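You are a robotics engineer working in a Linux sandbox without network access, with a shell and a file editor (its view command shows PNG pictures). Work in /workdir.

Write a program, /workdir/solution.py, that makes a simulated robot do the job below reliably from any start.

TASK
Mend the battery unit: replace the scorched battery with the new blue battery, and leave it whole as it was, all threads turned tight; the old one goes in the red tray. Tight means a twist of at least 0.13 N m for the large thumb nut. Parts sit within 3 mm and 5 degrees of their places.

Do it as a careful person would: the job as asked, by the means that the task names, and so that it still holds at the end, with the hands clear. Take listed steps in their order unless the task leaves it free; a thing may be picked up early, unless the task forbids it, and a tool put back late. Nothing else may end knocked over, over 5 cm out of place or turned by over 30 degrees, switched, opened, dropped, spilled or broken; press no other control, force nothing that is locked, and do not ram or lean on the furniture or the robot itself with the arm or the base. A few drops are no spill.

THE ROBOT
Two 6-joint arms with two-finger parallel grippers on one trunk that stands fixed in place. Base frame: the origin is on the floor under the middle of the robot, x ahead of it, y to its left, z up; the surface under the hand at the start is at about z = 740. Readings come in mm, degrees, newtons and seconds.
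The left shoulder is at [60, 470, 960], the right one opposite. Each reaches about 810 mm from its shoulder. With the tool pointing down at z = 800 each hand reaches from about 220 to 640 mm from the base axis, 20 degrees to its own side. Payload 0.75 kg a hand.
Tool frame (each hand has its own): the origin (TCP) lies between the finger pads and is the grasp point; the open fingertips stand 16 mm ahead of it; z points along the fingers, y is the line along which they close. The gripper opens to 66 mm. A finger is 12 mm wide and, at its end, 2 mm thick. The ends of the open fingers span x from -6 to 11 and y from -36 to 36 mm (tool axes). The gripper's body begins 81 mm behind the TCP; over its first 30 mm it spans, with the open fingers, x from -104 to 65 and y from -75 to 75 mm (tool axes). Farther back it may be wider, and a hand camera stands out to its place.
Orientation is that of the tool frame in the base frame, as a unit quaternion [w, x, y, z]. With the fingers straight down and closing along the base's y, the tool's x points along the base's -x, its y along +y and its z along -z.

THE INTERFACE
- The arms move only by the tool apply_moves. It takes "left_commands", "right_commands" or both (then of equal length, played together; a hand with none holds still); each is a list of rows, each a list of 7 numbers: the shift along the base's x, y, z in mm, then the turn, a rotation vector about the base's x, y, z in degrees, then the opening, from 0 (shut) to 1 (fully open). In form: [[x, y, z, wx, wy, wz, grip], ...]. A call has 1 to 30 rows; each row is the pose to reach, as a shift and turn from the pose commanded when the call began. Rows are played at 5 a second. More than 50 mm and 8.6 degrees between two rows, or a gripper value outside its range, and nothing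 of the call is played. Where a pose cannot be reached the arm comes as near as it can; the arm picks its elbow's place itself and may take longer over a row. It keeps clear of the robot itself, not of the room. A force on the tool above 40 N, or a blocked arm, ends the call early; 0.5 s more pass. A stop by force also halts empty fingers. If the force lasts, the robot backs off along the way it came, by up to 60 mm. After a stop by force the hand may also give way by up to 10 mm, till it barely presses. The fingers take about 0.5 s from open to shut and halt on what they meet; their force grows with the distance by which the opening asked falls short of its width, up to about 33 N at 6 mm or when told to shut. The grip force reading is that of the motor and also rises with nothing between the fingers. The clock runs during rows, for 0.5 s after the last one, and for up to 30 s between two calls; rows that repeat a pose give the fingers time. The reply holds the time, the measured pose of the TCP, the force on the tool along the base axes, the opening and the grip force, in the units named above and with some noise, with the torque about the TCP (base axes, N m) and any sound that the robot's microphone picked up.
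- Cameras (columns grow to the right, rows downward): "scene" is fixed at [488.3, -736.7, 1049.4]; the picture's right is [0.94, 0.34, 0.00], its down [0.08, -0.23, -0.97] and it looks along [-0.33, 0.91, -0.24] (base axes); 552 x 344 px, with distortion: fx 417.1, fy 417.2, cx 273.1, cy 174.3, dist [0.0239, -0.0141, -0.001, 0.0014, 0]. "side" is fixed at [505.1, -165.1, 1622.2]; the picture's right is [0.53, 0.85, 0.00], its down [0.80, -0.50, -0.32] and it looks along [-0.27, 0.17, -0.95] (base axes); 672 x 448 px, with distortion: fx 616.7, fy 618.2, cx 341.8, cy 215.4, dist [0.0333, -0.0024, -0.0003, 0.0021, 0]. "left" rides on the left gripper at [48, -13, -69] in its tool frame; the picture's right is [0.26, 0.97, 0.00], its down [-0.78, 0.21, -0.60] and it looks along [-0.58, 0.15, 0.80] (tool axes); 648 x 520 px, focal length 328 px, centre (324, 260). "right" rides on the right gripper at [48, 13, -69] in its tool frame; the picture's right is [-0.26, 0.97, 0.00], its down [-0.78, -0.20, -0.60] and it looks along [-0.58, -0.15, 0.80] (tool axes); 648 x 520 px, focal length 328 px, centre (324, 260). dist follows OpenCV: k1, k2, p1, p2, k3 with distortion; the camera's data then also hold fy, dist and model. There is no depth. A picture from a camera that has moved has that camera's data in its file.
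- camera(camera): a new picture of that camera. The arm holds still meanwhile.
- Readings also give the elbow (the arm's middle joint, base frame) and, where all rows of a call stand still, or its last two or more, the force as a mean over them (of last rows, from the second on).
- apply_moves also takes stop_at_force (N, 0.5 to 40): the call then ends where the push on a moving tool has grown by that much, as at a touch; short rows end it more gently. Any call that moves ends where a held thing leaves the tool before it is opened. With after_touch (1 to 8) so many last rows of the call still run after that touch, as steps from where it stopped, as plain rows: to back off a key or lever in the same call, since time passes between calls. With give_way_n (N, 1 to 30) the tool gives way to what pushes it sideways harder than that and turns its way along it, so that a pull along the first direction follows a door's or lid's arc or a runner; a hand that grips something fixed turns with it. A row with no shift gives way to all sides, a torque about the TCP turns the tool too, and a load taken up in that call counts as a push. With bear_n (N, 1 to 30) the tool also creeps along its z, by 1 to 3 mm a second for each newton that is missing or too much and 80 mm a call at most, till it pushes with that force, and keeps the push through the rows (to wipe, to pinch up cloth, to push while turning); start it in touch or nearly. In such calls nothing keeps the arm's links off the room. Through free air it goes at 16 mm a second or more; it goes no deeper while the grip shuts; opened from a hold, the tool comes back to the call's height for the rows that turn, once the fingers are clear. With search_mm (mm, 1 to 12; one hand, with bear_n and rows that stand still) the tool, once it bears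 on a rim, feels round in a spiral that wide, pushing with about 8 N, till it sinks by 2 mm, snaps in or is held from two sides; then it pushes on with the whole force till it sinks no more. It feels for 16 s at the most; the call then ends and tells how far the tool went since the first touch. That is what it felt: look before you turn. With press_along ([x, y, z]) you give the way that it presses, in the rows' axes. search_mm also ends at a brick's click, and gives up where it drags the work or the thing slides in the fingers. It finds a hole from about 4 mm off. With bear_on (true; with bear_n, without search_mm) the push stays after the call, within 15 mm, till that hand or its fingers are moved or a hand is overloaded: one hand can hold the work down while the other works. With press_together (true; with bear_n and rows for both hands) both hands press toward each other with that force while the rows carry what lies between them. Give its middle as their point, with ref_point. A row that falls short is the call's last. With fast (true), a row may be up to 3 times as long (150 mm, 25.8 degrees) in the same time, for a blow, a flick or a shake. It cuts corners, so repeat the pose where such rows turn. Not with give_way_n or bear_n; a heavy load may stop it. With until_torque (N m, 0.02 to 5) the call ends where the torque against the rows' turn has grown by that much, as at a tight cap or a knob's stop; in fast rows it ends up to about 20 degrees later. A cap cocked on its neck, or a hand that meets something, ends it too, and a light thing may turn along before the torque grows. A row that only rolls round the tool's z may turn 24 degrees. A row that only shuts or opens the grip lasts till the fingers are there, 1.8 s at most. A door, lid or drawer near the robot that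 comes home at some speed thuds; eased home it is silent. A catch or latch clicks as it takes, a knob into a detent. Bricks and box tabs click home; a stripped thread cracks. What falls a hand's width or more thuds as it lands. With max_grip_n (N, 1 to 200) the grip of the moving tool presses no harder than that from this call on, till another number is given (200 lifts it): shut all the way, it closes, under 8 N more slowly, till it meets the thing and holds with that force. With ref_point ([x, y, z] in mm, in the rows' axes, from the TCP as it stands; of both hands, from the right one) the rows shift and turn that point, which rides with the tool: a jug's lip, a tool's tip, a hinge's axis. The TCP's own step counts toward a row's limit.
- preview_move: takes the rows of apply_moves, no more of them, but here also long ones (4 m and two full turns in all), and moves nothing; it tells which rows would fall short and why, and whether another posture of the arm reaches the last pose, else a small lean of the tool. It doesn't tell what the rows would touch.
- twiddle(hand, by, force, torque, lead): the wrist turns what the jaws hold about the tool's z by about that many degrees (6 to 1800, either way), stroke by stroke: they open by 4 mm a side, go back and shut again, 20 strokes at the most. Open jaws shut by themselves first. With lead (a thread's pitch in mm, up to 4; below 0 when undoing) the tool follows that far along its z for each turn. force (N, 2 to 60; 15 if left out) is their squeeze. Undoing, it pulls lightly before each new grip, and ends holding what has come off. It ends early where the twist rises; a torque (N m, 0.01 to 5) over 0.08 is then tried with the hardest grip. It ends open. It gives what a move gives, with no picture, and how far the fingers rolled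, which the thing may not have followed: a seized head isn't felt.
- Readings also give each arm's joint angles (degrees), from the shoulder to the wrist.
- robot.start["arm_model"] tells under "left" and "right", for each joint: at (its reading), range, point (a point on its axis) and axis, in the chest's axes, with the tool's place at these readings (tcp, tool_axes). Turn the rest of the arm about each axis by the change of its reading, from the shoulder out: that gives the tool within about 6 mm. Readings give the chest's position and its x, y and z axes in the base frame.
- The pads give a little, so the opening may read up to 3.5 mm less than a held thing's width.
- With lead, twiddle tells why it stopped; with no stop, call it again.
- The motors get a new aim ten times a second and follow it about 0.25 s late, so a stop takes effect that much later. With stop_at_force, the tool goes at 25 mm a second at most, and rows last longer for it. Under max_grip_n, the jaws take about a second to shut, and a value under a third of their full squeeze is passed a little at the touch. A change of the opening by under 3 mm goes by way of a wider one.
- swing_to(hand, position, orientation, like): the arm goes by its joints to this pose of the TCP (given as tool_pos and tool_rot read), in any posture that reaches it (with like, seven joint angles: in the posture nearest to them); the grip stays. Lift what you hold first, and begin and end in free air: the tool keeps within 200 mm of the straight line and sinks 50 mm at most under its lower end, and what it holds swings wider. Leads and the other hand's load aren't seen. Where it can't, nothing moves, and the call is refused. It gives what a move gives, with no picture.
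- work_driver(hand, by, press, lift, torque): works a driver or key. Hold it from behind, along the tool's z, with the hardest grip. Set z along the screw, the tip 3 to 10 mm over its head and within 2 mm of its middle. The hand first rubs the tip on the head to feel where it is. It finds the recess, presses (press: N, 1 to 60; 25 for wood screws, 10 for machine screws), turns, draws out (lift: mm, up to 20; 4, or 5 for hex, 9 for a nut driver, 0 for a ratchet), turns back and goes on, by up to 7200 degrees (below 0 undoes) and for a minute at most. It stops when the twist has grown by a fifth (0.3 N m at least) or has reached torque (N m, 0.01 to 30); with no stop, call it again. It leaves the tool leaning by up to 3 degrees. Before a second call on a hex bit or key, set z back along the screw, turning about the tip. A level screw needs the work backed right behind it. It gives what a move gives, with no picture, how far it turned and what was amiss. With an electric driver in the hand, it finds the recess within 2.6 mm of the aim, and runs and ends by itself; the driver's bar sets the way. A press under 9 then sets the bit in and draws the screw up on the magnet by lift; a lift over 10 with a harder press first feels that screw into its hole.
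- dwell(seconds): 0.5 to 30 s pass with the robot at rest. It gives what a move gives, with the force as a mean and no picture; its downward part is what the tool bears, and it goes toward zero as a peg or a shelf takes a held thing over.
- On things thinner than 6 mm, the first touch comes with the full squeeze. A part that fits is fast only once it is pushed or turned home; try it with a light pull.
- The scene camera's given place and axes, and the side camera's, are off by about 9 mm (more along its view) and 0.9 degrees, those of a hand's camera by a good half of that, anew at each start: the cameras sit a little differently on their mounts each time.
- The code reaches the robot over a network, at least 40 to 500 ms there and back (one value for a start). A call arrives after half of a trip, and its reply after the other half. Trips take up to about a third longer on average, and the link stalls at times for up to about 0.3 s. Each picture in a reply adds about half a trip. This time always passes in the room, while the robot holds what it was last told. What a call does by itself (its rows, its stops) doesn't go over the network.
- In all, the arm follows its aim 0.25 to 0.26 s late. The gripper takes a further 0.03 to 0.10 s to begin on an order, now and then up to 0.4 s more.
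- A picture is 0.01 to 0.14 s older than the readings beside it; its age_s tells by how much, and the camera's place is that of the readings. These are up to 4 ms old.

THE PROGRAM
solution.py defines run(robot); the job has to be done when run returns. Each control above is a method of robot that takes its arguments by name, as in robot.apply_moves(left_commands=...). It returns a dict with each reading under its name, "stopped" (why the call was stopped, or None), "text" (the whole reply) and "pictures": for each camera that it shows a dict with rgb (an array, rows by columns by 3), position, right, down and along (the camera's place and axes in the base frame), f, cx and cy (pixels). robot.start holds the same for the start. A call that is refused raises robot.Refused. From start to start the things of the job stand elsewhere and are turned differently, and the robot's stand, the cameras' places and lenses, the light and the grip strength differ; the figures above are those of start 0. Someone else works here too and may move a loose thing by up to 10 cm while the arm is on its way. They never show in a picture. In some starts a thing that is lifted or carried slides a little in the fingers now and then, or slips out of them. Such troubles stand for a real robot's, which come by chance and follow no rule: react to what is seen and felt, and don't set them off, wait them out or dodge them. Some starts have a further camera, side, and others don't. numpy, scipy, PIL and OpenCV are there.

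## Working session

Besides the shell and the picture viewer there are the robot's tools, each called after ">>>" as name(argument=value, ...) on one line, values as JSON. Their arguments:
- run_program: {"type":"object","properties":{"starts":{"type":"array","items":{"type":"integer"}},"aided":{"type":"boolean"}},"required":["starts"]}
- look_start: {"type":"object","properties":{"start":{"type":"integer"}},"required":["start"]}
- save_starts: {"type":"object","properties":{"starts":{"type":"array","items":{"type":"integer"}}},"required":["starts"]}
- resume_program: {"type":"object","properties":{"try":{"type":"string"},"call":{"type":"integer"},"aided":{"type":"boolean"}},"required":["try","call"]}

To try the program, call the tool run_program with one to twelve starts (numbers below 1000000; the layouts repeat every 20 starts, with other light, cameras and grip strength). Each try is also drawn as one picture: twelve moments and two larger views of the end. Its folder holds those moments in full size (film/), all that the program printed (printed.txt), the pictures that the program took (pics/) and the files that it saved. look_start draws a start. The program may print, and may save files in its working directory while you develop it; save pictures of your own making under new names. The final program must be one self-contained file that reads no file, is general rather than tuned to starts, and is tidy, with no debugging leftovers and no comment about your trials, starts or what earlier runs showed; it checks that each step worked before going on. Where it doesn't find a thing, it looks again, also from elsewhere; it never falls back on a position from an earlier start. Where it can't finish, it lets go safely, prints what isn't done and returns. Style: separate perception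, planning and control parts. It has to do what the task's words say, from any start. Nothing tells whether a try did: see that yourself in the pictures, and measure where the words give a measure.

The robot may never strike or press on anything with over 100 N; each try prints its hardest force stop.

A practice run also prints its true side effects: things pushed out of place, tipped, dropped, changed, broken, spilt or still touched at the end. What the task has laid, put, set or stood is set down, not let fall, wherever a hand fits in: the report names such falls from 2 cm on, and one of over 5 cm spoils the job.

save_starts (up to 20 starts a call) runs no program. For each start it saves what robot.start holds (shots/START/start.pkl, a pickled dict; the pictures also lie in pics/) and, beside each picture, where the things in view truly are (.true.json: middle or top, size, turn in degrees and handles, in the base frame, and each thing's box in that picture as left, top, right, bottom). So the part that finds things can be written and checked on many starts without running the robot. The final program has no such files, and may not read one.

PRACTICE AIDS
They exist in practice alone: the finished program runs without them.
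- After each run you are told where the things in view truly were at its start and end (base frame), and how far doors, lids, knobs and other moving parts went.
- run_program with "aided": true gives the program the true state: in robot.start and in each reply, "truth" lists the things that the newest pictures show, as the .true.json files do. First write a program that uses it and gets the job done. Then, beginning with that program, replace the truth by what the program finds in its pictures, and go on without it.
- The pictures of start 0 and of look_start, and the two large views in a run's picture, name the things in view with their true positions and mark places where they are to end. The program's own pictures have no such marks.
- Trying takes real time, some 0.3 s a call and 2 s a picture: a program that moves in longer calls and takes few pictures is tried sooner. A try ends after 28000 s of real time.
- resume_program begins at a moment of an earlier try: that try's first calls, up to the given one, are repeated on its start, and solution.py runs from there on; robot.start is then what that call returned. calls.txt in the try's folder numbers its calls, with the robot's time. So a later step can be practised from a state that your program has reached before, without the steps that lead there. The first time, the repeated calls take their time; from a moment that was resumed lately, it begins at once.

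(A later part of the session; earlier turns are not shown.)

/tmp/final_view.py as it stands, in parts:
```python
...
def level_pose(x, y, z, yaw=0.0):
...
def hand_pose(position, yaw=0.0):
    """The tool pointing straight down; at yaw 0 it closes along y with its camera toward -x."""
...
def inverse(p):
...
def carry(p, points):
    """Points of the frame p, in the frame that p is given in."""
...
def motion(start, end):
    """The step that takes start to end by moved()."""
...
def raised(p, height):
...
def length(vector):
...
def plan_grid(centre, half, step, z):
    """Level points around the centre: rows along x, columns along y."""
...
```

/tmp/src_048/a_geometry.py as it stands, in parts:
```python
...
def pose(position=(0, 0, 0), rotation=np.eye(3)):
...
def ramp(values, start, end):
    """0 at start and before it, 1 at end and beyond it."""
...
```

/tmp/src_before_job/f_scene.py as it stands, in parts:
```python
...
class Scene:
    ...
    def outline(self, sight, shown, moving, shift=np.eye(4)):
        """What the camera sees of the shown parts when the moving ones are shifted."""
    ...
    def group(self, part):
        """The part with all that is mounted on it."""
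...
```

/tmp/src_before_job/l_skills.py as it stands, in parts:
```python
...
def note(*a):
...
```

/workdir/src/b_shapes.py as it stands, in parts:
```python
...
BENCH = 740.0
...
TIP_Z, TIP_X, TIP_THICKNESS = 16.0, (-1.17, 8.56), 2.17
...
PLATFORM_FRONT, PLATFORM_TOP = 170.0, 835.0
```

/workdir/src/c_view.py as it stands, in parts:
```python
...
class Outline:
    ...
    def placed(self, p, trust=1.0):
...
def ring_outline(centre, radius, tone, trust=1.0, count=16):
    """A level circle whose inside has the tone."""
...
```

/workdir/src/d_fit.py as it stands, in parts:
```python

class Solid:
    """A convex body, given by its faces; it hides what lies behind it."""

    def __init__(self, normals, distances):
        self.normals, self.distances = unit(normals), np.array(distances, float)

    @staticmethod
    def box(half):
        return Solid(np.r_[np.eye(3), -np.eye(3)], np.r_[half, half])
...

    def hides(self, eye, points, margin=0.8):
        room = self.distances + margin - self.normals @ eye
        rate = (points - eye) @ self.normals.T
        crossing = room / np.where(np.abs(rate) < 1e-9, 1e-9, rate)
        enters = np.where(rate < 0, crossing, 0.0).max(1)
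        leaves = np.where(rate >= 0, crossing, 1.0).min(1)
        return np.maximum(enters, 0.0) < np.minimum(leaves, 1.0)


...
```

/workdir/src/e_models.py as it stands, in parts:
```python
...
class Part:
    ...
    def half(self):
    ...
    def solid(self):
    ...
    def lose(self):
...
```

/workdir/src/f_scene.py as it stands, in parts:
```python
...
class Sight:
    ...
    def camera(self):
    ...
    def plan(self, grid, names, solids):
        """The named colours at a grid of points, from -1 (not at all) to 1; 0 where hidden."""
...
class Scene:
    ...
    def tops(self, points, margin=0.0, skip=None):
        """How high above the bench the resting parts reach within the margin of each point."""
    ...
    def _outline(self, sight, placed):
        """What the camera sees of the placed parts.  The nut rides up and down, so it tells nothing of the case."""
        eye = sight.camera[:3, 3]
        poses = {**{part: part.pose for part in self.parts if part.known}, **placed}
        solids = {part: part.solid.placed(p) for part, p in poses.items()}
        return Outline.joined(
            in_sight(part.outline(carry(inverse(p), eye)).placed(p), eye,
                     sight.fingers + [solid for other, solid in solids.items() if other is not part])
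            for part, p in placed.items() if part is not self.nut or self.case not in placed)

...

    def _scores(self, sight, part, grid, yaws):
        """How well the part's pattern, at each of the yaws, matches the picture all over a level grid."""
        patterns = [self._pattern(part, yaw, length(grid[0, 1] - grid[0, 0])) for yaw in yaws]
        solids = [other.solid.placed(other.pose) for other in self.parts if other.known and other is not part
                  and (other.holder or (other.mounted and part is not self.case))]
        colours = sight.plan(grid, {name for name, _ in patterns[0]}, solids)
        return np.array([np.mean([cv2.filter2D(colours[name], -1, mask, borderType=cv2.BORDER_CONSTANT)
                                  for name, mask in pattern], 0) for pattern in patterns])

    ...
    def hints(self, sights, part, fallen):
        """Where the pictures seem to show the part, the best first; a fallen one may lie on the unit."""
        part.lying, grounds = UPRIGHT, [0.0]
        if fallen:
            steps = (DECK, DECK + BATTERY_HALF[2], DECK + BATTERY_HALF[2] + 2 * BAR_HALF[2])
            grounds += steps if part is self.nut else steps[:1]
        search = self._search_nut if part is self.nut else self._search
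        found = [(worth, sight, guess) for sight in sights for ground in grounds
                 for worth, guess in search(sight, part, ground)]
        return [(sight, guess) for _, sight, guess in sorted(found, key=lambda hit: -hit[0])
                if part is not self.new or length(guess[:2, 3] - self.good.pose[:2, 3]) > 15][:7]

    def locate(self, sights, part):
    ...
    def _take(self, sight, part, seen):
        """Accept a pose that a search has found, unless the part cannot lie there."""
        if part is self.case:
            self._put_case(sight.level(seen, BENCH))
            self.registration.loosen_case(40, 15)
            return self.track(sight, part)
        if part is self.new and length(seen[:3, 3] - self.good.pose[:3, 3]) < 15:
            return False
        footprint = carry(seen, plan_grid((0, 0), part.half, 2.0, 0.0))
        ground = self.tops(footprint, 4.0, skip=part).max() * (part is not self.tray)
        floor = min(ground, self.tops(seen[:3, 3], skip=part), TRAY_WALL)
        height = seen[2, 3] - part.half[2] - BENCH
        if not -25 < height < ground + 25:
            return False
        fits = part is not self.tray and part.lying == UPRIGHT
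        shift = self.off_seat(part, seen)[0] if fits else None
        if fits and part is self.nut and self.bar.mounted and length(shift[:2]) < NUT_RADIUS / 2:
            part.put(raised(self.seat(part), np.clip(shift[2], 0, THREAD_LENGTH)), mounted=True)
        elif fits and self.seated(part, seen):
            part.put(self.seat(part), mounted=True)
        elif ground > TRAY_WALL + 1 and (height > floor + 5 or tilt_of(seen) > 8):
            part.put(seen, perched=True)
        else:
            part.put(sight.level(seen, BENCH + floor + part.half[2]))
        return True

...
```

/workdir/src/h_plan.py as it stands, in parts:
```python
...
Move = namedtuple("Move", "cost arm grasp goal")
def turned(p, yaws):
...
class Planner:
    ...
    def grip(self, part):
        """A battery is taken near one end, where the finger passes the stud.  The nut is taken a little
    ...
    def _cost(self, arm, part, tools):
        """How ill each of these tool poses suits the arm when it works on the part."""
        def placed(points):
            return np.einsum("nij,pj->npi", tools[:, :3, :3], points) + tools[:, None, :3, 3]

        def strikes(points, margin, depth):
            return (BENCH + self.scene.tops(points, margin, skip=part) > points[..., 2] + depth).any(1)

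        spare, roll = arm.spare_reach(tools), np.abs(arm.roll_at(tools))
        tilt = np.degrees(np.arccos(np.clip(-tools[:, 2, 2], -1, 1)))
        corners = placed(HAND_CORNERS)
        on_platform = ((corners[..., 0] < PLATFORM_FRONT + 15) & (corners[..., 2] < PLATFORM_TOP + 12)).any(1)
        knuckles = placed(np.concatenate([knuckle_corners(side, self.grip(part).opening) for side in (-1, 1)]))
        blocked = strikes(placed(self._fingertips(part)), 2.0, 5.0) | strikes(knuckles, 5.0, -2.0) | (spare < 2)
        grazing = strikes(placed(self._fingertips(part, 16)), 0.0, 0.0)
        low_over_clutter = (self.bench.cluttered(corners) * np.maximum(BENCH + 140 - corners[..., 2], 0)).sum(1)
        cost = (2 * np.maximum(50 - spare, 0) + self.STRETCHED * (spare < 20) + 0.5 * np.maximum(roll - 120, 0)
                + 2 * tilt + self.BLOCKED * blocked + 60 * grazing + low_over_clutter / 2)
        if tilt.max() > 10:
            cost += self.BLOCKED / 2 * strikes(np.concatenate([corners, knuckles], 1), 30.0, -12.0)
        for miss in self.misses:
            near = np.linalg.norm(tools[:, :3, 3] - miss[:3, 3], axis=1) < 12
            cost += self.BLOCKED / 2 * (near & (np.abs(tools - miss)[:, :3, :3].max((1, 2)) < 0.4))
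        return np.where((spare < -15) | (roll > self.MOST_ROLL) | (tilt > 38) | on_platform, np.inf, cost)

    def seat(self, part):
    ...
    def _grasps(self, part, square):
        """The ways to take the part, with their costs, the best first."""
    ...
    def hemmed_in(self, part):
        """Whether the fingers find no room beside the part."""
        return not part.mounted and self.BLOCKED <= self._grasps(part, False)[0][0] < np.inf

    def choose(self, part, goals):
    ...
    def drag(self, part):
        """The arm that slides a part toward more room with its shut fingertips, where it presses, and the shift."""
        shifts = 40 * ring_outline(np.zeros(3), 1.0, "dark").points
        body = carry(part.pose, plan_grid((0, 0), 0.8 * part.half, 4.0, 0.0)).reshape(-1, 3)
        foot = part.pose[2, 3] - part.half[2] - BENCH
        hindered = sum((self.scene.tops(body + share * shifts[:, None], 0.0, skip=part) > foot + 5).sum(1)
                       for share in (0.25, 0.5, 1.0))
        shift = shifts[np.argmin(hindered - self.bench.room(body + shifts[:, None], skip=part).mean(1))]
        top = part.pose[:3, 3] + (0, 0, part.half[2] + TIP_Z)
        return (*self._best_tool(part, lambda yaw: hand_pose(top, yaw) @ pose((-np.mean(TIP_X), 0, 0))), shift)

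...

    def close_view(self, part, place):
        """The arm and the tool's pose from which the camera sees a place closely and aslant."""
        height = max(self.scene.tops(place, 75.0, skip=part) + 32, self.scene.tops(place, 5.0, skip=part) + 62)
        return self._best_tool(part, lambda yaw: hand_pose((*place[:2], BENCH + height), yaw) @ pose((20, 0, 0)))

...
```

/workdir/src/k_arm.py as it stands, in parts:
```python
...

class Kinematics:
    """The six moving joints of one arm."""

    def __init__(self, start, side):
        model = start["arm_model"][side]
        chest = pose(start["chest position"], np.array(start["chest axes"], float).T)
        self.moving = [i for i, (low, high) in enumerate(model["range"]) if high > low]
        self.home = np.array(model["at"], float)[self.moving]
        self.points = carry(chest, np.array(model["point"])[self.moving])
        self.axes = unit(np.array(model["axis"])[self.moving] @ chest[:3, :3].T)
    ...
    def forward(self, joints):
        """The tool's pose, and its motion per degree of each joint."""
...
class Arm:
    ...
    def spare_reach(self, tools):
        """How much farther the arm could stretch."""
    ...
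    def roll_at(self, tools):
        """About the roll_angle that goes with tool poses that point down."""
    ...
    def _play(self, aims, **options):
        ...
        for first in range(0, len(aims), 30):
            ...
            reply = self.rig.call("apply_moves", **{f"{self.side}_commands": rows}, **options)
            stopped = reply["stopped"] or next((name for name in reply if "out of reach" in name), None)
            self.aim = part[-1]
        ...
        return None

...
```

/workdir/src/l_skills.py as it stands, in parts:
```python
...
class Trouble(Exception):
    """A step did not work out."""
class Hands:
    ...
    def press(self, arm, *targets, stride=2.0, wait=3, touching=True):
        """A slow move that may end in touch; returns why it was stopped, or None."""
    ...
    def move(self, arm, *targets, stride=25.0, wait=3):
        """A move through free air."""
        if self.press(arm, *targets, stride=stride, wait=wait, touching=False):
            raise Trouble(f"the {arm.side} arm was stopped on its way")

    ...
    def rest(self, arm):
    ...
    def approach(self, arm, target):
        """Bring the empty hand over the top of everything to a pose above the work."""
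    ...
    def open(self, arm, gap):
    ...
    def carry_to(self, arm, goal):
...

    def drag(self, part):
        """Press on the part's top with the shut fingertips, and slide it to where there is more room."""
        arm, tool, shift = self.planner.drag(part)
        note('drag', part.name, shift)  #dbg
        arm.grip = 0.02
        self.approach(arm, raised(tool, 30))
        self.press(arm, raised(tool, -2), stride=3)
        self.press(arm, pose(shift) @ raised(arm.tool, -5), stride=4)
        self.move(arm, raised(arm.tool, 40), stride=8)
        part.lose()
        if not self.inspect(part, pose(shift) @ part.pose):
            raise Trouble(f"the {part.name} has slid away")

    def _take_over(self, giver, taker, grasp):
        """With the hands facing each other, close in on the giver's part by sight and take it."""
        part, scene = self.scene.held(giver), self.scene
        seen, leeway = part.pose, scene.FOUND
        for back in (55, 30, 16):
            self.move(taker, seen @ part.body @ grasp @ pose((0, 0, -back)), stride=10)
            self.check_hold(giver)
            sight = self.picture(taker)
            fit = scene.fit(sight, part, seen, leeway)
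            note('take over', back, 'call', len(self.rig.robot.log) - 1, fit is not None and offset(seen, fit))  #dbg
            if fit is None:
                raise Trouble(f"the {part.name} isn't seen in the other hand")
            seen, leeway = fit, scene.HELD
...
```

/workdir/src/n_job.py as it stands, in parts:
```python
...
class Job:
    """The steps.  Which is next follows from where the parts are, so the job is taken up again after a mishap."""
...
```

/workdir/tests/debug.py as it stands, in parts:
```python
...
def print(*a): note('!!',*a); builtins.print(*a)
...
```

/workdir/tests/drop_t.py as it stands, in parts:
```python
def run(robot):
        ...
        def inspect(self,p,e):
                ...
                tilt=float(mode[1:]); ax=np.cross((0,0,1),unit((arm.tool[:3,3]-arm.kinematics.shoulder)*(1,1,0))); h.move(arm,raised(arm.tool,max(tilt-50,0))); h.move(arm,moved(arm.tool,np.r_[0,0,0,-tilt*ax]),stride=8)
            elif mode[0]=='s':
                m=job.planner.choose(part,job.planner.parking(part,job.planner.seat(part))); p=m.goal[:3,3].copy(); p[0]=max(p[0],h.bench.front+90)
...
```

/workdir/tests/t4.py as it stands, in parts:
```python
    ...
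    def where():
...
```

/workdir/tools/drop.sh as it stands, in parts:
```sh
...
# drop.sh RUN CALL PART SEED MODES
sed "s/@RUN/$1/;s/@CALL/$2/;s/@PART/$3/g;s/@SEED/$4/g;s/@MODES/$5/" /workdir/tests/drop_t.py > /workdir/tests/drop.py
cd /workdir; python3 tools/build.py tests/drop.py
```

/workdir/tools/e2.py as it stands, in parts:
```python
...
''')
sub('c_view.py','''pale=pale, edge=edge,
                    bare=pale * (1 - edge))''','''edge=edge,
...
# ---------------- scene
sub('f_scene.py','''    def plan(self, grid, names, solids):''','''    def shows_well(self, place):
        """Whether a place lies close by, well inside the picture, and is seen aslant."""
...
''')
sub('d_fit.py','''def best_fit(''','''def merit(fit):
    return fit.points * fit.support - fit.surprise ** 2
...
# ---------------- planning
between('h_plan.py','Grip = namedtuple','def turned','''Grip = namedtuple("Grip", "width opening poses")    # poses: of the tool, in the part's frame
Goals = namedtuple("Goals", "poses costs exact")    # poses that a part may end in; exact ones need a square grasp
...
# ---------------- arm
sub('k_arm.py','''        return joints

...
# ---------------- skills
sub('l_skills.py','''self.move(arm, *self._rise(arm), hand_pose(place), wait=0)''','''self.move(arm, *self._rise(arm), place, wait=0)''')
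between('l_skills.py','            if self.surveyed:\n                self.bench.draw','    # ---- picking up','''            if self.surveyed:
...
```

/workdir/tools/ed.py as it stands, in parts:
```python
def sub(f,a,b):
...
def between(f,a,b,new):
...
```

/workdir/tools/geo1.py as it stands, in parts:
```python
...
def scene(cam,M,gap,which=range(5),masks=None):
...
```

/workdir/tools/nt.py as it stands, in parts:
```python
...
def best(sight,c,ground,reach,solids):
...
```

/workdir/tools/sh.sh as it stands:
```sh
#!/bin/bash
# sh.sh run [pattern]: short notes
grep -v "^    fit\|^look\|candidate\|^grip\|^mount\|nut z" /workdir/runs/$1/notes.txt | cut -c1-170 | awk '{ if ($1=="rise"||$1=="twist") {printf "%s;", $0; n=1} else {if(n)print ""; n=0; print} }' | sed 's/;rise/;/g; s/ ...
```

```bash
cd /workdir && tools/sh.sh 050_start28 | grep -v "^at \|^in hand\|^down" | head -120
```

```text
== get 0 call 0
fetch new battery 0 left True 63 roll -68.00 tilt 0.00
park new battery [-100.    50.     9.5] 92.37 79.79
fetch new battery 0 right False 18 roll 25.00 tilt 0.00
take over 55 call 42 [-1.35 -0.67  2.71  1.09 -4.01 -1.34]
take over 30 call 44 [ 0.56  0.09 -0.61 -0.3  -1.36  0.74]
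take over 16 call 46 [ 0.16 -0.1  -0.76 -0.58  1.49 -0.05]
taker at [ 0.58  0.41  0.2   0.01 -0.15  0.04]
park new battery [-110.     0.     9.5] 90.20 76.50
DROPPED i [259.39 -43.68 749.5 ]
== find 0 call 69
inspect right new battery [354.22  -6.99 773.1 ] call 79
   identify new battery [(0, 61.43, [370.0, -6.0, 765.0]), (0, 60.81, [369.0, -7.0, 766.0]), (0, 57.94, [366.0, -8.0, 769.0]), (0, 55.81, [368.0, -8.0, 767.0])]
VERDICT new battery False 180 False [259. -44. 750.] 0 truth ([254.0, -43.0, 749.0] 180) call 79
inspect right new battery [258.69 -42.98 749.5 ] call 81
   identify new battery [(180, 71.72, [260.0, -42.0, 748.0]), (180, 59.25, [260.0, -42.0, 748.0]), (180, 59.07, [260.0, -42.0, 748.0])]
VERDICT new battery True 180 False [259. -43. 750.] 0 truth ([254.0, -43.0, 749.0] 180) call 81
== get 0 call 81
!! get no hand can bring the new battery to its place
== get 1 call 81
!! get no hand can bring the new battery to its place
== get 2 call 81
!! get no hand can bring the new battery to its place
== get 3 call 81
!! get no hand can bring the new battery to its place
== get 4 call 81
!! get no hand can bring the new battery to its place
== get 5 call 81
!! get no hand can bring the new battery to its place
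```

```bash
cd /workdir && python3 - <<'E'
import sys; sys.path.insert(0,'tools')
from ed import *
sub('h_plan.py','''        on_platform = ((corners[..., 0] < PLATFORM_FRONT + 15) & (corners[..., 2] < PLATFORM_TOP + 12)).any(1)
''','''        off_platform = np.maximum(corners[..., 0] - PLATFORM_FRONT, corners[..., 2] - PLATFORM_TOP).min(1)
''')
sub('h_plan.py','''        cost = (2 * np.maximum(50 - spare, 0) + self.STRETCHED * (spare < 20) + 0.5 * np.maximum(roll - 120, 0)
                + 2 * tilt + self.BLOCKED * blocked + 60 * grazing + low_over_clutter / 2)
''','''        cost = (2 * np.maximum(50 - spare, 0) + self.STRETCHED * (spare < 20) + 0.5 * np.maximum(roll - 120, 0)
                + 2 * tilt + self.BLOCKED * blocked + 60 * grazing + low_over_clutter / 2
                + self.STRETCHED * ramp(off_platform, 20, 6))
''')
sub('h_plan.py','''        return np.where((spare < -15) | (roll > self.MOST_ROLL) | (tilt > 38) | on_platform, np.inf, cost)
''','''        return np.where((spare < -15) | (roll > self.MOST_ROLL) | (tilt > 38) | (off_platform < 9), np.inf, cost)
''')
sub('h_plan.py','''        """Whether the fingers find no room beside the part."""
        return not part.mounted and self.BLOCKED <= self._grasps(part, False)[0][0] < np.inf
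''','''        """Whether the fingers find no room beside the part, or the hand none above it."""
        return not part.mounted and self._grasps(part, False)[0][0] >= self.BLOCKED
''')
sub('h_plan.py','''        shift = shifts[np.argmin(hindered - self.bench.room(body + shifts[:, None], skip=part).mean(1))]
''','''        slid = np.array([pose(shift) @ part.pose for shift in shifts])
        grasping = np.min([self._cost(arm, part, slid @ grasp) for arm in self.arms for grasp in self.grip(part).poses], 0)
        room = self.bench.room(body + shifts[:, None], skip=part).mean(1)
        shift = shifts[np.argmin(hindered - room + 0.02 * np.minimum(grasping, 2 * self.BLOCKED))]
''')
E
grep -n "_best_tool" src/*.py; grep -n "def ramp" -A4 src/a_geometry.py
```

```text
src/h_plan.py:188:        return (*self._best_tool(part, lambda yaw: hand_pose(top, yaw) @ pose((-np.mean(TIP_X), 0, 0))), shift)
src/h_plan.py:190:    def _best_tool(self, part, tool_at):
src/h_plan.py:201:        return self._best_tool(part, lambda yaw: hand_pose((*place[:2], BENCH + height), yaw) @ pose((20, 0, 0)))
100:def ramp(values, start, end):
101-    """0 at start and before it, 1 at end and beyond it."""
102-    return np.clip((values - start) / (end - start), 0, 1)
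103-
104-
```

```bash
cd /workdir && python3 - <<'E'
import sys; sys.path.insert(0,'tools')
from ed import *
between('h_plan.py','    def drag(self, part):','    def close_view','''    def drag(self, part):
        """The move by which the shut fingertips slide a part toward where it is easier to take."""
        shifts = 40 * ring_outline(np.zeros(3), 1.0, "dark").points
        goals = np.array([pose(shift) @ part.pose for shift in shifts])
        body = carry(part.pose, plan_grid((0, 0), 0.8 * part.half, 4.0, 0.0)).reshape(-1, 3)
        foot = part.pose[2, 3] - part.half[2] - BENCH
        hindered = sum((self.scene.tops(body + share * shifts[:, None], 0.0, skip=part) > foot + 5).sum(1)
                       for share in (0.25, 0.5, 1.0))
        room = self.bench.room(body + shifts[:, None], skip=part).mean(1)
        taking = np.min([self._cost(arm, part, goals @ grasp)
                         for arm in self.arms for grasp in self.grip(part).poses], 0)
        goal = goals[np.argmin(hindered - room + 0.02 * np.minimum(taking, 2 * self.BLOCKED))]
        top = part.pose[:3, 3] + (0, 0, part.half[2] + TIP_Z)
        arm, tool = self._best_tool(part, lambda yaw: hand_pose(top, yaw) @ pose((-np.mean(TIP_X), 0, 0)))
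        return Move(self._cost(arm, part, tool[None])[0], arm, inverse(part.pose) @ tool, goal)

    def _best_tool(self, part, tool_at):
        """The arm, and the turn of the hand, that suit best."""
        tools = np.array([tool_at(yaw) for yaw in range(0, 360, 45)])
        costs = np.array([np.minimum(self._cost(arm, part, tools), 4 * self.BLOCKED)
                          + 0.2 * np.abs(arm.roll_at(tools)) - 0.1 * arm.spare_reach(tools) for arm in self.arms])
        a, k = np.unravel_index(costs.argmin(), costs.shape)
        return self.arms[a], tools[k]

''')
between('l_skills.py','    def drag(self, part):','    def _take_over','''    def drag(self, part):
        """Press on the part's top with the shut fingertips, and slide it to where it is easier to take."""
        cost, arm, touch, goal = self.planner.drag(part)
        note('drag', part.name, cost, goal[:3, 3] - part.pose[:3, 3])  #dbg
        if np.isinf(cost):
            raise Trouble(f"no hand reaches the {part.name}")
        arm.grip = 0.02
        self.approach(arm, raised(part.pose @ touch, 30))
        self.press(arm, raised(part.pose @ touch, -2), stride=3)
        self.press(arm, goal @ inverse(part.pose) @ raised(arm.tool, -5), stride=4)
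        self.move(arm, raised(arm.tool, 40), stride=8)
        part.lose()
        if not self.inspect(part, goal):
            raise Trouble(f"the {part.name} has slid away")

''')
sub('/workdir/tests/drop_t.py',"            elif mode[0]=='s':","""            elif mode[0]=='p':
                x,y,w=eval(mode[1:]); g=level_pose(x,y,BENCH+part.half[2],w); G=turned(g,(0,180)); g=min(G,key=lambda g:abs(arm.roll_at(g@inverse(part.in_hand))))
                h.carry_to(arm,g)
            elif mode[0]=='s':""")
E
tools/drop.sh 048_start28 129 new 1 "['i','p230,-30,90','s55','s60','u-55,30','u-50,-60']"
```

```text
(no output)
```

>>> resume_program(try="048_start28", call=129, aided=true)

```text
start 28: the program ran to its end; ended at 1340 s after 419 calls; force stops 0; side effects: bu pack0 is still touched; bu pack1 is still touched; picture: runs/051_start28/film.png
truly, at the start (base frame, mm): blue battery middle [365.0, -6.0, 763.0], turned -90.0 degrees; blue battery middle [335.0, 160.0, 749.0], turned -28.0 degrees; yellow clamp bar middle [365.0, -40.0, 778.0], turned -90.0 degrees; large thumb nut middle [365.0, -40.0, 789.0], turned -90.0 degrees; scorched battery middle [365.0, -74.0, 763.0], turned -90.0 degrees; red tray top [331.0, -219.0, 744.0], turned -76.0 degrees; red tray middle [331.0, -219.0, 753.0], turned -76.0 degrees; battery unit case middle [365.0, -40.0, 765.0], turned -90.0 degrees; insulating tape middle [495.0, 40.0, 749.0], turned -90.0 degrees; parts bin middle [590.0, -100.0, 802.0], turned -90.0 degrees; red plug middle [401.0, -410.0, 746.0], turned -90.0 degrees; pencil middle [585.0, -245.0, 744.0], turned 8.0 degrees; red lead middle [315.0, -460.0, 743.0]
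truly, at the end (base frame, mm): blue battery middle [106.0, 8.0, 158.0], turned -22.0 degrees; blue battery middle [271.0, -79.0, 786.0], turned -86.0 degrees; yellow clamp bar middle [296.0, -369.0, 745.0], turned -180.0 degrees; large thumb nut middle [234.0, -179.0, 746.0], turned -41.0 degrees; scorched battery middle [332.0, -219.0, 753.0], turned -106.0 degrees; red tray top [331.0, -218.0, 744.0], turned -76.0 degrees; battery unit case middle [364.0, -39.0, 765.0], turned -90.0 degrees; red tray middle [331.0, -218.0, 753.0], turned -76.0 degrees; insulating tape middle [495.0, 40.0, 749.0], turned -90.0 degrees; parts bin middle [590.0, -100.0, 802.0], turned -90.0 degrees; cell tester's contact clip middle [515.0, 333.0, 770.0], turned to -0.0 degrees (shut 0.0, open 100.0); tester's TEST key middle [525.0, 307.0, 764.0], slid to -0.0 (shut 0.0, open 2.0); pencil middle [585.0, -245.0, 744.0], turned 8.0 degrees; cell tester middle [545.0, 330.0, 754.0], turned -96.0 degrees; used adapter board middle [645.0, -85.0, 748.0], turned -104.0 degrees; steel parts dish middle [570.0, 150.0, 761.0], turned -90.0 degrees
truly, parts that move: cell tester's contact clip turns from 0 (shut) to 100 (open) degrees: -0 at the start, -0 to -0 on the way, -0 at the end; tester's TEST key slides from 0 (shut) to 2 (open) mm: -0 at the start, -0 to -0 on the way, -0 at the end
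get the new battery isn't where it was
find the right arm was stopped on its way
```

```bash
cd /workdir && tools/sh.sh 051_start28 | grep -v "^at \|^in hand\|^down\|identify" | head -120
```

```text
== get 0 call 0
fetch new battery 0 left True 69 roll -68.00 tilt 0.00
park new battery [-100.    20.     9.5] 91.89 69.69
fetch new battery 0 right False 18 roll 26.00 tilt 0.00
take over 55 call 44 [-2.33 -1.13  0.55  0.98 -1.76 -1.09]
take over 30 call 46 [ 0.38 -0.14  1.47  0.03 -2.97  0.13]
take over 16 call 48 [-0.2   0.16 -2.33 -0.41  5.62  0.71]
taker at [-0.23 -0.02  0.72  0.02 -0.43  0.2 ]
park new battery [-110.     0.     9.5] -179.52 74.63
DROPPED i [260.03 -39.24 749.5 ]
== find 0 call 70
inspect right new battery [355.7   -8.27 773.1 ] call 80
VERDICT new battery True 90 True [363. -17. 794.] 15 truth None call 80
== get 0 call 80
fetch new battery 90 left True 191 roll -131.00 tilt 8.74
VERDICT new battery False 90 True [363. -17. 794.] 15 truth None call 85
!! get the new battery isn't where it was
inspect right new battery [258.41 -39.35 749.5 ] call 96
VERDICT new battery True 0 True [349. -14. 773.] 7 truth None call 96
== get 1 call 96
fetch new battery 0 right True 197 roll 110.00 tilt 21.18
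park new battery [-110.   -10.     9.5] 120.12 139.73
park new battery [-110.   100.     9.5] 120.37 128.60
fetch new battery 0 right False 46 roll -128.00 tilt 0.00
DROPPED p230,-30,90 [234.1  -29.77 788.44]
== find 0 call 136
inspect right new battery [257.2 -37.9 749.5] call 144
VERDICT new battery True 180 False [261. -39. 750.] 0 truth None call 144
== get 0 call 144
fetch new battery 180 left True 80 roll 68.00 tilt 0.00
take over 55 call 163 [ 2.47 -1.07 -0.28  1.88  1.51 -0.96]
take over 30 call 165 [ 0.32  0.08 -0.21 -0.02  0.08  0.06]
take over 16 call 167 [ 0.23  0.18 -0.13 -0.22  0.13 -0.04]
taker at [ 0.03 -0.19 -0.65  0.06  0.19  0.02]
park new battery [-110.    70.     9.5] 179.91 82.36
fetch new battery 0 right False 29 roll -66.00 tilt 0.00
DROPPED s55 [300.34  42.47 793.23]
== find 0 call 203
inspect left new battery [261.67 103.97 749.5 ] call 213
VERDICT new battery True 180 False [264. 107. 750.] 0 truth ([106.0, 8.0, 158.0] 90) call 213
== get 0 call 213
fetch new battery 180 left True 96 roll 83.00 tilt 0.00
take over 55 call 231 [ 3.1  -1.85 -0.4   1.62  1.39 -1.05]
take over 30 call 233 [-0.25  0.29  0.04 -0.02  0.09 -0.03]
take over 16 call 235 [ 0.32  0.16 -0.07 -0.19  0.12  0.13]
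taker at [-0.27 -0.19  0.07  0.29  0.15 -0.09]
park new battery [-110.    70.     9.5] 179.43 82.80
fetch new battery 0 right False 30 roll -67.00 tilt 0.00
DROPPED s60 [298.92  42.51 795.69]
== find 0 call 273
inspect left new battery [291.13  68.3  749.5 ] call 283
VERDICT new battery True 0 False [294.  70. 750.] 0 truth ([106.0, 8.0, 158.0] 90) call 283
== get 0 call 283
fetch new battery 0 left True 91 roll 68.00 tilt 0.00
park new battery [-110.    80.     9.5] -79.50 91.51
fetch new battery 0 right False 55 roll -147.00 tilt 0.00
DROPPED u-55,30 [314.93  -8.58 810.68]
== find 0 call 318
stopped right hand out of reach, approached as far as the arm can 66.00
!! find the right arm was stopped on its way
inspect right new battery [245.44 -24.5  749.5 ] call 334
VERDICT new battery True 180 False [249. -25. 750.] 0 truth ([106.0, 8.0, 158.0] 90) call 334
== find 1 call 334
== get 0 call 334
fetch new battery 180 right True 468 roll -142.00 tilt 16.00
stopped right hand out of reach, approached as far as the arm can 49.00
take over 55 call 357 [ 1.63  0.9   0.91  0.62 -2.74 -0.75]
take over 30 call 359 [ 0.38  0.33  0.01 -0.18  0.13 -0.16]
take over 16 call 361 [-0.15  0.19 -0.35  0.08  0.17 -0.04]
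taker at [ 0.37  0.95  0.16 -0.29  0.14 -0.14]
park new battery [-110.    70.     9.5] 0.29 83.41
fetch new battery 0 right False 29 roll -66.00 tilt 0.00
DROPPED u-50,-60 [322.92 -89.19 814.55]
== find 0 call 401
inspect right new battery [271.69 -77.93 749.5 ] call 409
VERDICT new battery True 0 False [276. -78. 750.] 0 truth ([106.0, 8.0, 158.0] 90) call 409
== get 0 call 409
fetch new battery 0 right False 28 roll -56.00 tilt 0.00
```

```bash
cd /workdir && python3 - <<'E'
import sys; sys.path.insert(0,'tools')
from ed import *
sub('d_fit.py' if 'class Solid' in open('/workdir/src/d_fit.py').read() else 'c_view.py','''    def hides(self, eye, points, margin=0.8):
''','''    def shrunk_toward(self, eye):
        """A small copy near the eye, which hides all that is seen in line with the body."""
        return Solid(self.normals, self.distances / 3 + 2 / 3 * self.normals @ eye)

    def hides(self, eye, points, margin=0.8):
''')
sub('f_scene.py','''        colours = sight.plan(grid, {name for name, _ in patterns[0]}, solids)
''','''        colours = sight.plan(grid, {name for name, _ in patterns[0]}, solids + self._twins(sight, part))
''')
sub('f_scene.py','''    def _scores(self, sight, part, grid, yaws):
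''','''    def _twins(self, sight, part):
        """Masks over what looks like the part but isn't: the good battery is the new one's twin."""
        if part is not self.new:
            return []
        return [self.good.solid.placed(self.good.pose).shrunk_toward(sight.camera[:3, 3])]

    def _scores(self, sight, part, grid, yaws):
''')
sub('f_scene.py','''        return [(sight, guess) for _, sight, guess in sorted(found, key=lambda hit: -hit[0])
                if part is not self.new or length(guess[:2, 3] - self.good.pose[:2, 3]) > 15][:7]
''','''        return [(sight, guess) for _, sight, guess in sorted(found, key=lambda hit: -hit[0])[:7]]
''')
sub('f_scene.py','''        if part is self.new and length(seen[:3, 3] - self.good.pose[:3, 3]) < 15:
            return False
''','''        eye = sight.camera[:3, 3]
        edges = part.outline(carry(inverse(seen), eye)).placed(seen).points
        if any(twin.hides(eye, edges, margin=2.0).mean() > 0.6 for twin in self._twins(sight, part)):
            return False
''')
E
cd tools; python3 calls.py 051_start28 318 328 2>&1 | cut -c1-200 | tail -14
```

```text
318 r 7 [-1.0, 0.2, 53.4, 0.6, -0.2, -0.3, 1.0] [315.9, -29.3, 869.1] 66.0 F [1.8, 1.8, -6.4] j6 138.9 
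319 r 20 [-30.2, 19.7, 24.9, -5.4, -0.1, 78.7, 1.0] [288.8, -9.5, 895.7] 66.0 F [0.9, 1.4, -4.3] j6 63.5 
320 [(' nut', [275.0, -129.0, 746.0], -42.0, 0), ('case', [364.0, -39.0, 765.0], -90.0, 0)]
321 r 9 [70.8, -2.1, -15.0, -2.3, 0.8, -0.7, 1.0] [358.4, -9.8, 893.4] 66.0 F [-7.7, -13.4, -1.9] j6 57.2 
322 [(' nut', [275.0, -129.0, 746.0], -42.0, 0), ('case', [364.0, -39.0, 765.0], -90.0, 0)]
323 r 12 [-141.3, 0.5, 13.0, 2.4, -0.7, 1.0, 1.0] [217.8, -9.5, 898.6] 66.0 F [4.3, 14.2, -0.1] j6 70.9 
324 [(' nut', [275.0, -129.0, 746.0], -42.0, 0), ('case', [364.0, -39.0, 765.0], -90.0, 0)]
325 r 16 [11.1, -34.4, -113.8, -4.4, 1.5, 45.7, 1.0] [228.5, -42.0, 808.8] 66.0 F [0.0, 1.9, 3.3] j6 23.3 
326 r 1 [0.0, 0.0, 0.0, -0.0, 0.0, -0.0, 1.0] [228.4, -42.3, 808.4] 66.0 F [0.5, 1.3, 3.6] j6 23.3 
327 r 17 [60.5, 29.4, 80.3, 1.5, -1.1, -46.4, 1.0] [287.0, -13.7, 883.9] 66.0 F [-4.9, -10.8, -0.4] j6 63.3 
```

```bash
cd /workdir && python3 - <<'E'
import sys; sys.path.insert(0,'tools')
from ed import *
sub('l_skills.py','''        """A move through free air."""
        if self.press(arm, *targets, stride=stride, wait=wait, touching=False):
            raise Trouble''','''        """A move through free air; at the edge of its reach the arm may stay a little short."""
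        stopped = self.press(arm, *targets, stride=stride, wait=wait, touching=False)
        if stopped and not (OUT_OF_REACH in stopped and length(motion(arm.tool, targets[-1])[:3]) < 15):
            raise Trouble''')
sub('k_arm.py','if "out of reach" in name','if OUT_OF_REACH in name')
sub('k_arm.py','''class Kinematics:
''','''OUT_OF_REACH = "out of reach"    # how a reply tells that a move fell short


class Kinematics:
''')
E
tools/drop.sh 048_start28 129 new 1 "['i','p236,-30,90','u0,34','u-15,25','u20,45','u0,0']"
```

```text
(no output)
```

>>> resume_program(try="048_start28", call=129, aided=true)

```text
start 28: the program ran to its end; ended at 1021 s after 282 calls; force stops 0; side effects: done bin was pushed out of place; picture: runs/052_start28/film.png
truly, at the start (base frame, mm): blue battery middle [365.0, -6.0, 763.0], turned -90.0 degrees; blue battery middle [335.0, 160.0, 749.0], turned -28.0 degrees; yellow clamp bar middle [365.0, -40.0, 778.0], turned -90.0 degrees; large thumb nut middle [365.0, -40.0, 789.0], turned -90.0 degrees; scorched battery middle [365.0, -74.0, 763.0], turned -90.0 degrees; red tray top [331.0, -219.0, 744.0], turned -76.0 degrees; red tray middle [331.0, -219.0, 753.0], turned -76.0 degrees; battery unit case middle [365.0, -40.0, 765.0], turned -90.0 degrees; insulating tape middle [495.0, 40.0, 749.0], turned -90.0 degrees; parts bin middle [590.0, -100.0, 802.0], turned -90.0 degrees; red plug middle [401.0, -410.0, 746.0], turned -90.0 degrees; pencil middle [585.0, -245.0, 744.0], turned 8.0 degrees; red lead middle [315.0, -460.0, 743.0]
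truly, at the end (base frame, mm): blue battery middle [364.0, -6.0, 763.0], turned -90.0 degrees; blue battery middle [359.0, -9.0, 789.0], turned 177.0 degrees; yellow clamp bar middle [296.0, -369.0, 745.0], turned -180.0 degrees; large thumb nut middle [275.0, -129.0, 746.0], turned -42.0 degrees; scorched battery middle [332.0, -219.0, 753.0], turned -106.0 degrees; red tray top [331.0, -218.0, 744.0], turned -76.0 degrees; small screw middle [550.0, 132.0, 756.0], turned 72.0 degrees; small screw middle [582.0, 144.0, 756.0], turned 31.0 degrees; steel parts dish middle [571.0, 154.0, 761.0], turned -89.0 degrees; small screw middle [562.0, 175.0, 756.0], turned -22.0 degrees; insulating tape middle [491.0, 44.0, 749.0], turned -87.0 degrees; parts bin middle [624.0, -36.0, 802.0], turned -119.0 degrees; pliers middle [708.0, 128.0, 748.0], turned -81.0 degrees; tester's TEST key middle [525.0, 307.0, 764.0], slid to -0.0 (shut 0.0, open 2.0); used adapter board middle [677.0, -51.0, 748.0], turned -132.0 degrees; battery unit case middle [364.0, -40.0, 765.0], turned -90.0 degrees
truly, parts that move: cell tester's contact clip turns from 0 (shut) to 100 (open) degrees: -0 at the start, -0 to -0 on the way, -0 at the end; tester's TEST key slides from 0 (shut) to 2 (open) mm: -0 at the start, -0 to -0 on the way, -0 at the end
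get the new battery isn't where it was
get no hand reaches the new battery
get no hand reaches the new battery
get no hand reaches the new battery
get no hand reaches the new battery
get no hand reaches the new battery
```

```bash
cd /workdir && tools/sh.sh 052_start28 | grep -v "^at \|^in hand\|^down\|identify\|^take" | head -120
```

```text
== get 0 call 0
fetch new battery 0 left True 69 roll -68.00 tilt 0.00
park new battery [-100.    20.     9.5] 91.91 70.31
fetch new battery 0 right False 18 roll 26.00 tilt 0.00
park new battery [-110.     0.     9.5] -179.61 75.34
DROPPED i [259.95 -39.95 749.5 ]
== find 0 call 65
inspect right new battery [257.29 -38.68 749.5 ] call 75
VERDICT new battery True 180 False [261. -40. 750.] 0 truth ([254.0, -40.0, 749.0] 180) call 75
== get 0 call 75
fetch new battery 180 right True 71 roll -62.00 tilt 0.00
park new battery [-100.    20.     9.5] 90.24 74.81
fetch new battery 0 right False 19 roll 25.00 tilt 0.00
DROPPED p236,-30,90 [237.53 -30.13 785.4 ]
== find 0 call 132
stopped right hand out of reach, approached as far as the arm can 66.00
inspect right new battery [235.51 -29.68 749.5 ] call 141
VERDICT new battery True 0 False [236. -31. 750.] 0 truth ([230.0, -31.0, 749.0] 0) call 141
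== get 0 call 141
drag new battery 0.00 [28.28 28.28  0.  ]
stopped right hand out of reach, approached as far as the arm can 1.00
stopped right hand out of reach, approached as far as the arm can 1.00
stopped right hand out of reach, approached as far as the arm can 1.00
inspect right new battery [264.01  -2.79 749.5 ] call 150
VERDICT new battery True 0 False [237. -28. 750.] 0 truth ([231.0, -28.0, 749.0] 0) call 150
drag new battery 0.00 [28.28 28.28  0.  ]
stopped right hand out of reach, approached as far as the arm can 1.00
stopped right hand out of reach, approached as far as the arm can 1.00
stopped right hand out of reach, approached as far as the arm can 1.00
inspect left new battery [265.    -0.07 749.5 ] call 161
VERDICT new battery True 0 False [237. -27. 750.] 0 truth ([231.0, -27.0, 749.0] 0) call 161
drag new battery 0.00 [28.28 28.28  0.  ]
inspect left new battery [265.32   0.89 749.5 ] call 171
VERDICT new battery True 0 False [237. -27. 750.] 0 truth ([231.0, -27.0, 749.0] 0) call 171
drag new battery 0.00 [28.28 28.28  0.  ]
inspect left new battery [265.38   0.96 749.5 ] call 181
VERDICT new battery True 0 False [239. -25. 750.] 0 truth ([234.0, -24.0, 749.0] 0) call 181
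drag new battery 0.00 [28.28 28.28  0.  ]
inspect left new battery [267.69   3.65 749.5 ] call 191
VERDICT new battery True 0 False [258.  -1. 750.] 0 truth ([252.0, -1.0, 749.0] 0) call 191
fetch new battery 0 right False 261 roll 22.00 tilt 0.00
stopped right hand out of reach, approached as far as the arm can 49.10
DROPPED u0,34 [365.05 -11.05 804.02]
== find 0 call 212
inspect right new battery [ 483.44 -126.91  749.5 ] call 220
VERDICT new battery False 90 False [365. -11. 804.] 2 truth ([359.0, -9.0, 789.0] 19) call 220
inspect right new battery [483.44 -63.91 749.5 ] call 222
VERDICT new battery False 90 False [365. -11. 804.] 2 truth ([359.0, -9.0, 789.0] 19) call 222
inspect right new battery [483.44 -99.91 749.5 ] call 224
VERDICT new battery False 90 False [365. -11. 804.] 2 truth ([359.0, -9.0, 789.0] 19) call 224
inspect right new battery [453.44 -60.91 773.1 ] call 226
VERDICT new battery False 90 False [365. -11. 804.] 2 truth ([359.0, -9.0, 789.0] 19) call 226
inspect right new battery [537.31 -41.67 773.1 ] call 245
VERDICT new battery True 180 False [ 563. -145.  750.] 0 truth ([359.0, -9.0, 789.0] 19) call 245
== get 0 call 245
fetch new battery 180 right True 228 roll -113.00 tilt 16.00
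VERDICT new battery False 90 False [ 563. -145.  750.] 0 truth ([359.0, -9.0, 789.0] 19) call 248
!! get the new battery isn't where it was
inspect right new battery [ 548.04 -278.41  749.5 ] call 256
VERDICT new battery False 90 False [ 563. -145.  750.] 0 truth ([359.0, -9.0, 789.0] 19) call 256
inspect right new battery [ 533.9  -226.73  773.1 ] call 258
VERDICT new battery False 90 False [ 563. -145.  750.] 0 truth ([359.0, -9.0, 789.0] 19) call 258
inspect right new battery [548.04 -23.41 773.1 ] call 260
VERDICT new battery False 90 False [ 563. -145.  750.] 0 truth ([359.0, -9.0, 789.0] 19) call 260
inspect right new battery [ 530.04 -260.41  749.5 ] call 262
VERDICT new battery False 90 False [ 563. -145.  750.] 0 truth ([359.0, -9.0, 789.0] 19) call 262
inspect left new battery [596.03  55.59 773.1 ] call 282
VERDICT new battery True 90 False [613.  43. 758.] 0 truth ([359.0, -9.0, 789.0] 19) call 282
== get 1 call 282
drag new battery inf [40.  0.  0.]
!! get no hand reaches the new battery
== get 2 call 282
drag new battery inf [40.  0.  0.]
!! get no hand reaches the new battery
== get 3 call 282
drag new battery inf [40.  0.  0.]
!! get no hand reaches the new battery
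== get 4 call 282
drag new battery inf [40.  0.  0.]
!! get no hand reaches the new battery
== get 5 call 282
drag new battery inf [40.  0.  0.]
!! get no hand reaches the new battery
```

```bash
cd /workdir && cat > tests/t10.py <<'E'
def run(robot):
    job=Job(robot); h=job.hands; import re
    for arm in job.arms: h.rest(arm)
    first=True
    for arm in job.arms[1:]:
        o=arm.kinematics.forward(arm.aim)[0]
        for y in (-300,-150,-30,60):
            for z in (757,763,775,802,830):
                out=[]
                for yaw in (0,45,90,135,180,-135,-90,-45):
                    rows=[[*motion(o,hand_pose((x,y,z),yaw)).tolist(),0.7] for x in range(330,180,-5)]
                    r=robot.preview_move(**{arm.side+'_commands':rows})
                    if first: builtins.print(r['text'][:1500]); first=False
                    note(y,z,yaw,r['text'].replace('\n',' | ')[:600])
E
python3 tools/build.py tests/t10.py
```

```text
(no output)
```

>>> run_program(starts=[28], aided=true)

```text
start 28: the program ran to its end; ended at 42 s after 162 calls; force stops 0; side effects: none; picture: runs/053_start28/film.png
truly, at the start (base frame, mm): blue battery middle [365.0, -6.0, 763.0], turned -90.0 degrees; blue battery middle [335.0, 160.0, 749.0], turned -28.0 degrees; yellow clamp bar middle [365.0, -40.0, 778.0], turned -90.0 degrees; large thumb nut middle [365.0, -40.0, 789.0], turned -90.0 degrees; scorched battery middle [365.0, -74.0, 763.0], turned -90.0 degrees; red tray top [331.0, -219.0, 744.0], turned -76.0 degrees; red tray middle [331.0, -219.0, 753.0], turned -76.0 degrees; battery unit case middle [365.0, -40.0, 765.0], turned -90.0 degrees; insulating tape middle [495.0, 40.0, 749.0], turned -90.0 degrees; parts bin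 middle [590.0, -100.0, 802.0], turned -90.0 degrees; red plug middle [401.0, -410.0, 746.0], turned -90.0 degrees; pencil middle [585.0, -245.0, 744.0], turned 8.0 degrees; red lead middle [315.0, -460.0, 743.0]
truly, at the end (base frame, mm): blue battery middle [365.0, -6.0, 763.0], turned -90.0 degrees; blue battery middle [335.0, 160.0, 749.0], turned -28.0 degrees; yellow clamp bar middle [365.0, -40.0, 778.0], turned -90.0 degrees; large thumb nut middle [365.0, -40.0, 789.0], turned -90.0 degrees; scorched battery middle [365.0, -74.0, 763.0], turned -90.0 degrees; red tray top [331.0, -219.0, 744.0], turned -76.0 degrees; red tray middle [331.0, -219.0, 753.0], turned -76.0 degrees; red plug middle [401.0, -410.0, 746.0], turned -90.0 degrees; red lead middle [315.0, -460.0, 743.0]; red plug middle [401.0, -510.0, 746.0], turned -90.0 degrees; cell tester middle [545.0, 330.0, 754.0], turned -96.0 degrees; white plug middle [400.0, -562.0, 746.0], turned -90.0 degrees; battery unit case middle [365.0, -40.0, 765.0], turned -90.0 degrees; pencil middle [585.0, -245.0, 744.0], turned 8.0 degrees; yellow plug middle [402.0, -614.0, 746.0], turned -90.0 degrees; steel parts dish middle [570.0, 150.0, 761.0], turned -90.0 degrees
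right hand would fall short: row 20, 21, 22, 23, 24, 25, 26, 27, 28, 29, 30 (row 20: the arm would meet the robot's body; short by 4.0 mm and 0.0 degrees; no clear posture reaches the last pose from here; it does with the tool turned by [0.0, 30.0, 0.0] degrees about the base axes)
```

```bash
cd /workdir && python3 - <<'E'
import re,collections
T=collections.OrderedDict()
for l in open('runs/053_start28/notes.txt'):
    p=l.split()
    if len(p)<4 or not re.match(r'-?\d+$',p[0]): continue
    m=re.search(r'short: row (\d+)',l); why='b' if "robot's body" in l else 'o' if m else ' '
    T.setdefault((p[0],p[1]),[]).append(('%3d'%(330-5*(int(m.group(1))-2)) if m else '  -')+why)
print('y z   yaw 0,45,90,135,180,-135,-90,-45')
for k,v in T.items(): print('%5s %4s'%k,' '.join(v))
E
```

```text
y z   yaw 0,45,90,135,180,-135,-90,-45
 -300  757 240b 240b 250b 245b 335o 245b 250b 240b
 -300  763 235b 240b 250b 240b 335o 240b 250b 240b
 -300  775 205b 240b 240b 240b 335o 240b 240b 240b
 -300  802 195b 230b 235b 230b 335o 240o 235b 230b
 -300  830 190b 215b 220b 215b 335o 245o 220b 215b
 -150  757 240b 240b 250b 245b 335o 335o 250b 240b
 -150  763 235b 240b 250b 240b 335o 335o 250b 240b
 -150  775 205b 240b 240b 240b 335o 335o 240b 240b
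 -150  802 195b 230b 235b 230b 335o 335o 235b 230b
 -150  830 190b 215b 220b 215b 335o 335o 220b 215b
  -30  757 240b 240b 250b 245b 335o 335o 250b 240b
  -30  763 235b 240b 250b 240b 335o 335o 250b 240b
  -30  775 205b 240b 240b 240b 335o 335o 240b 240b
  -30  802 195b 230b 235b 230b 335o 335o 235b 230b
  -30  830 190b 215b 220b 215b 335o 335o 220b 215b
   60  757 240b 240b 250b 245b 335o 335o 250b 240b
   60  763 235b 240b 250b 240b 335o 335o 250b 240b
   60  775 205b 240b 240b 240b 335o 335o 240b 240b
   60  802 195b 230b 235b 230b 335o 335o 235b 230b
   60  830 190b 215b 220b 215b 335o 335o 220b 215b
```

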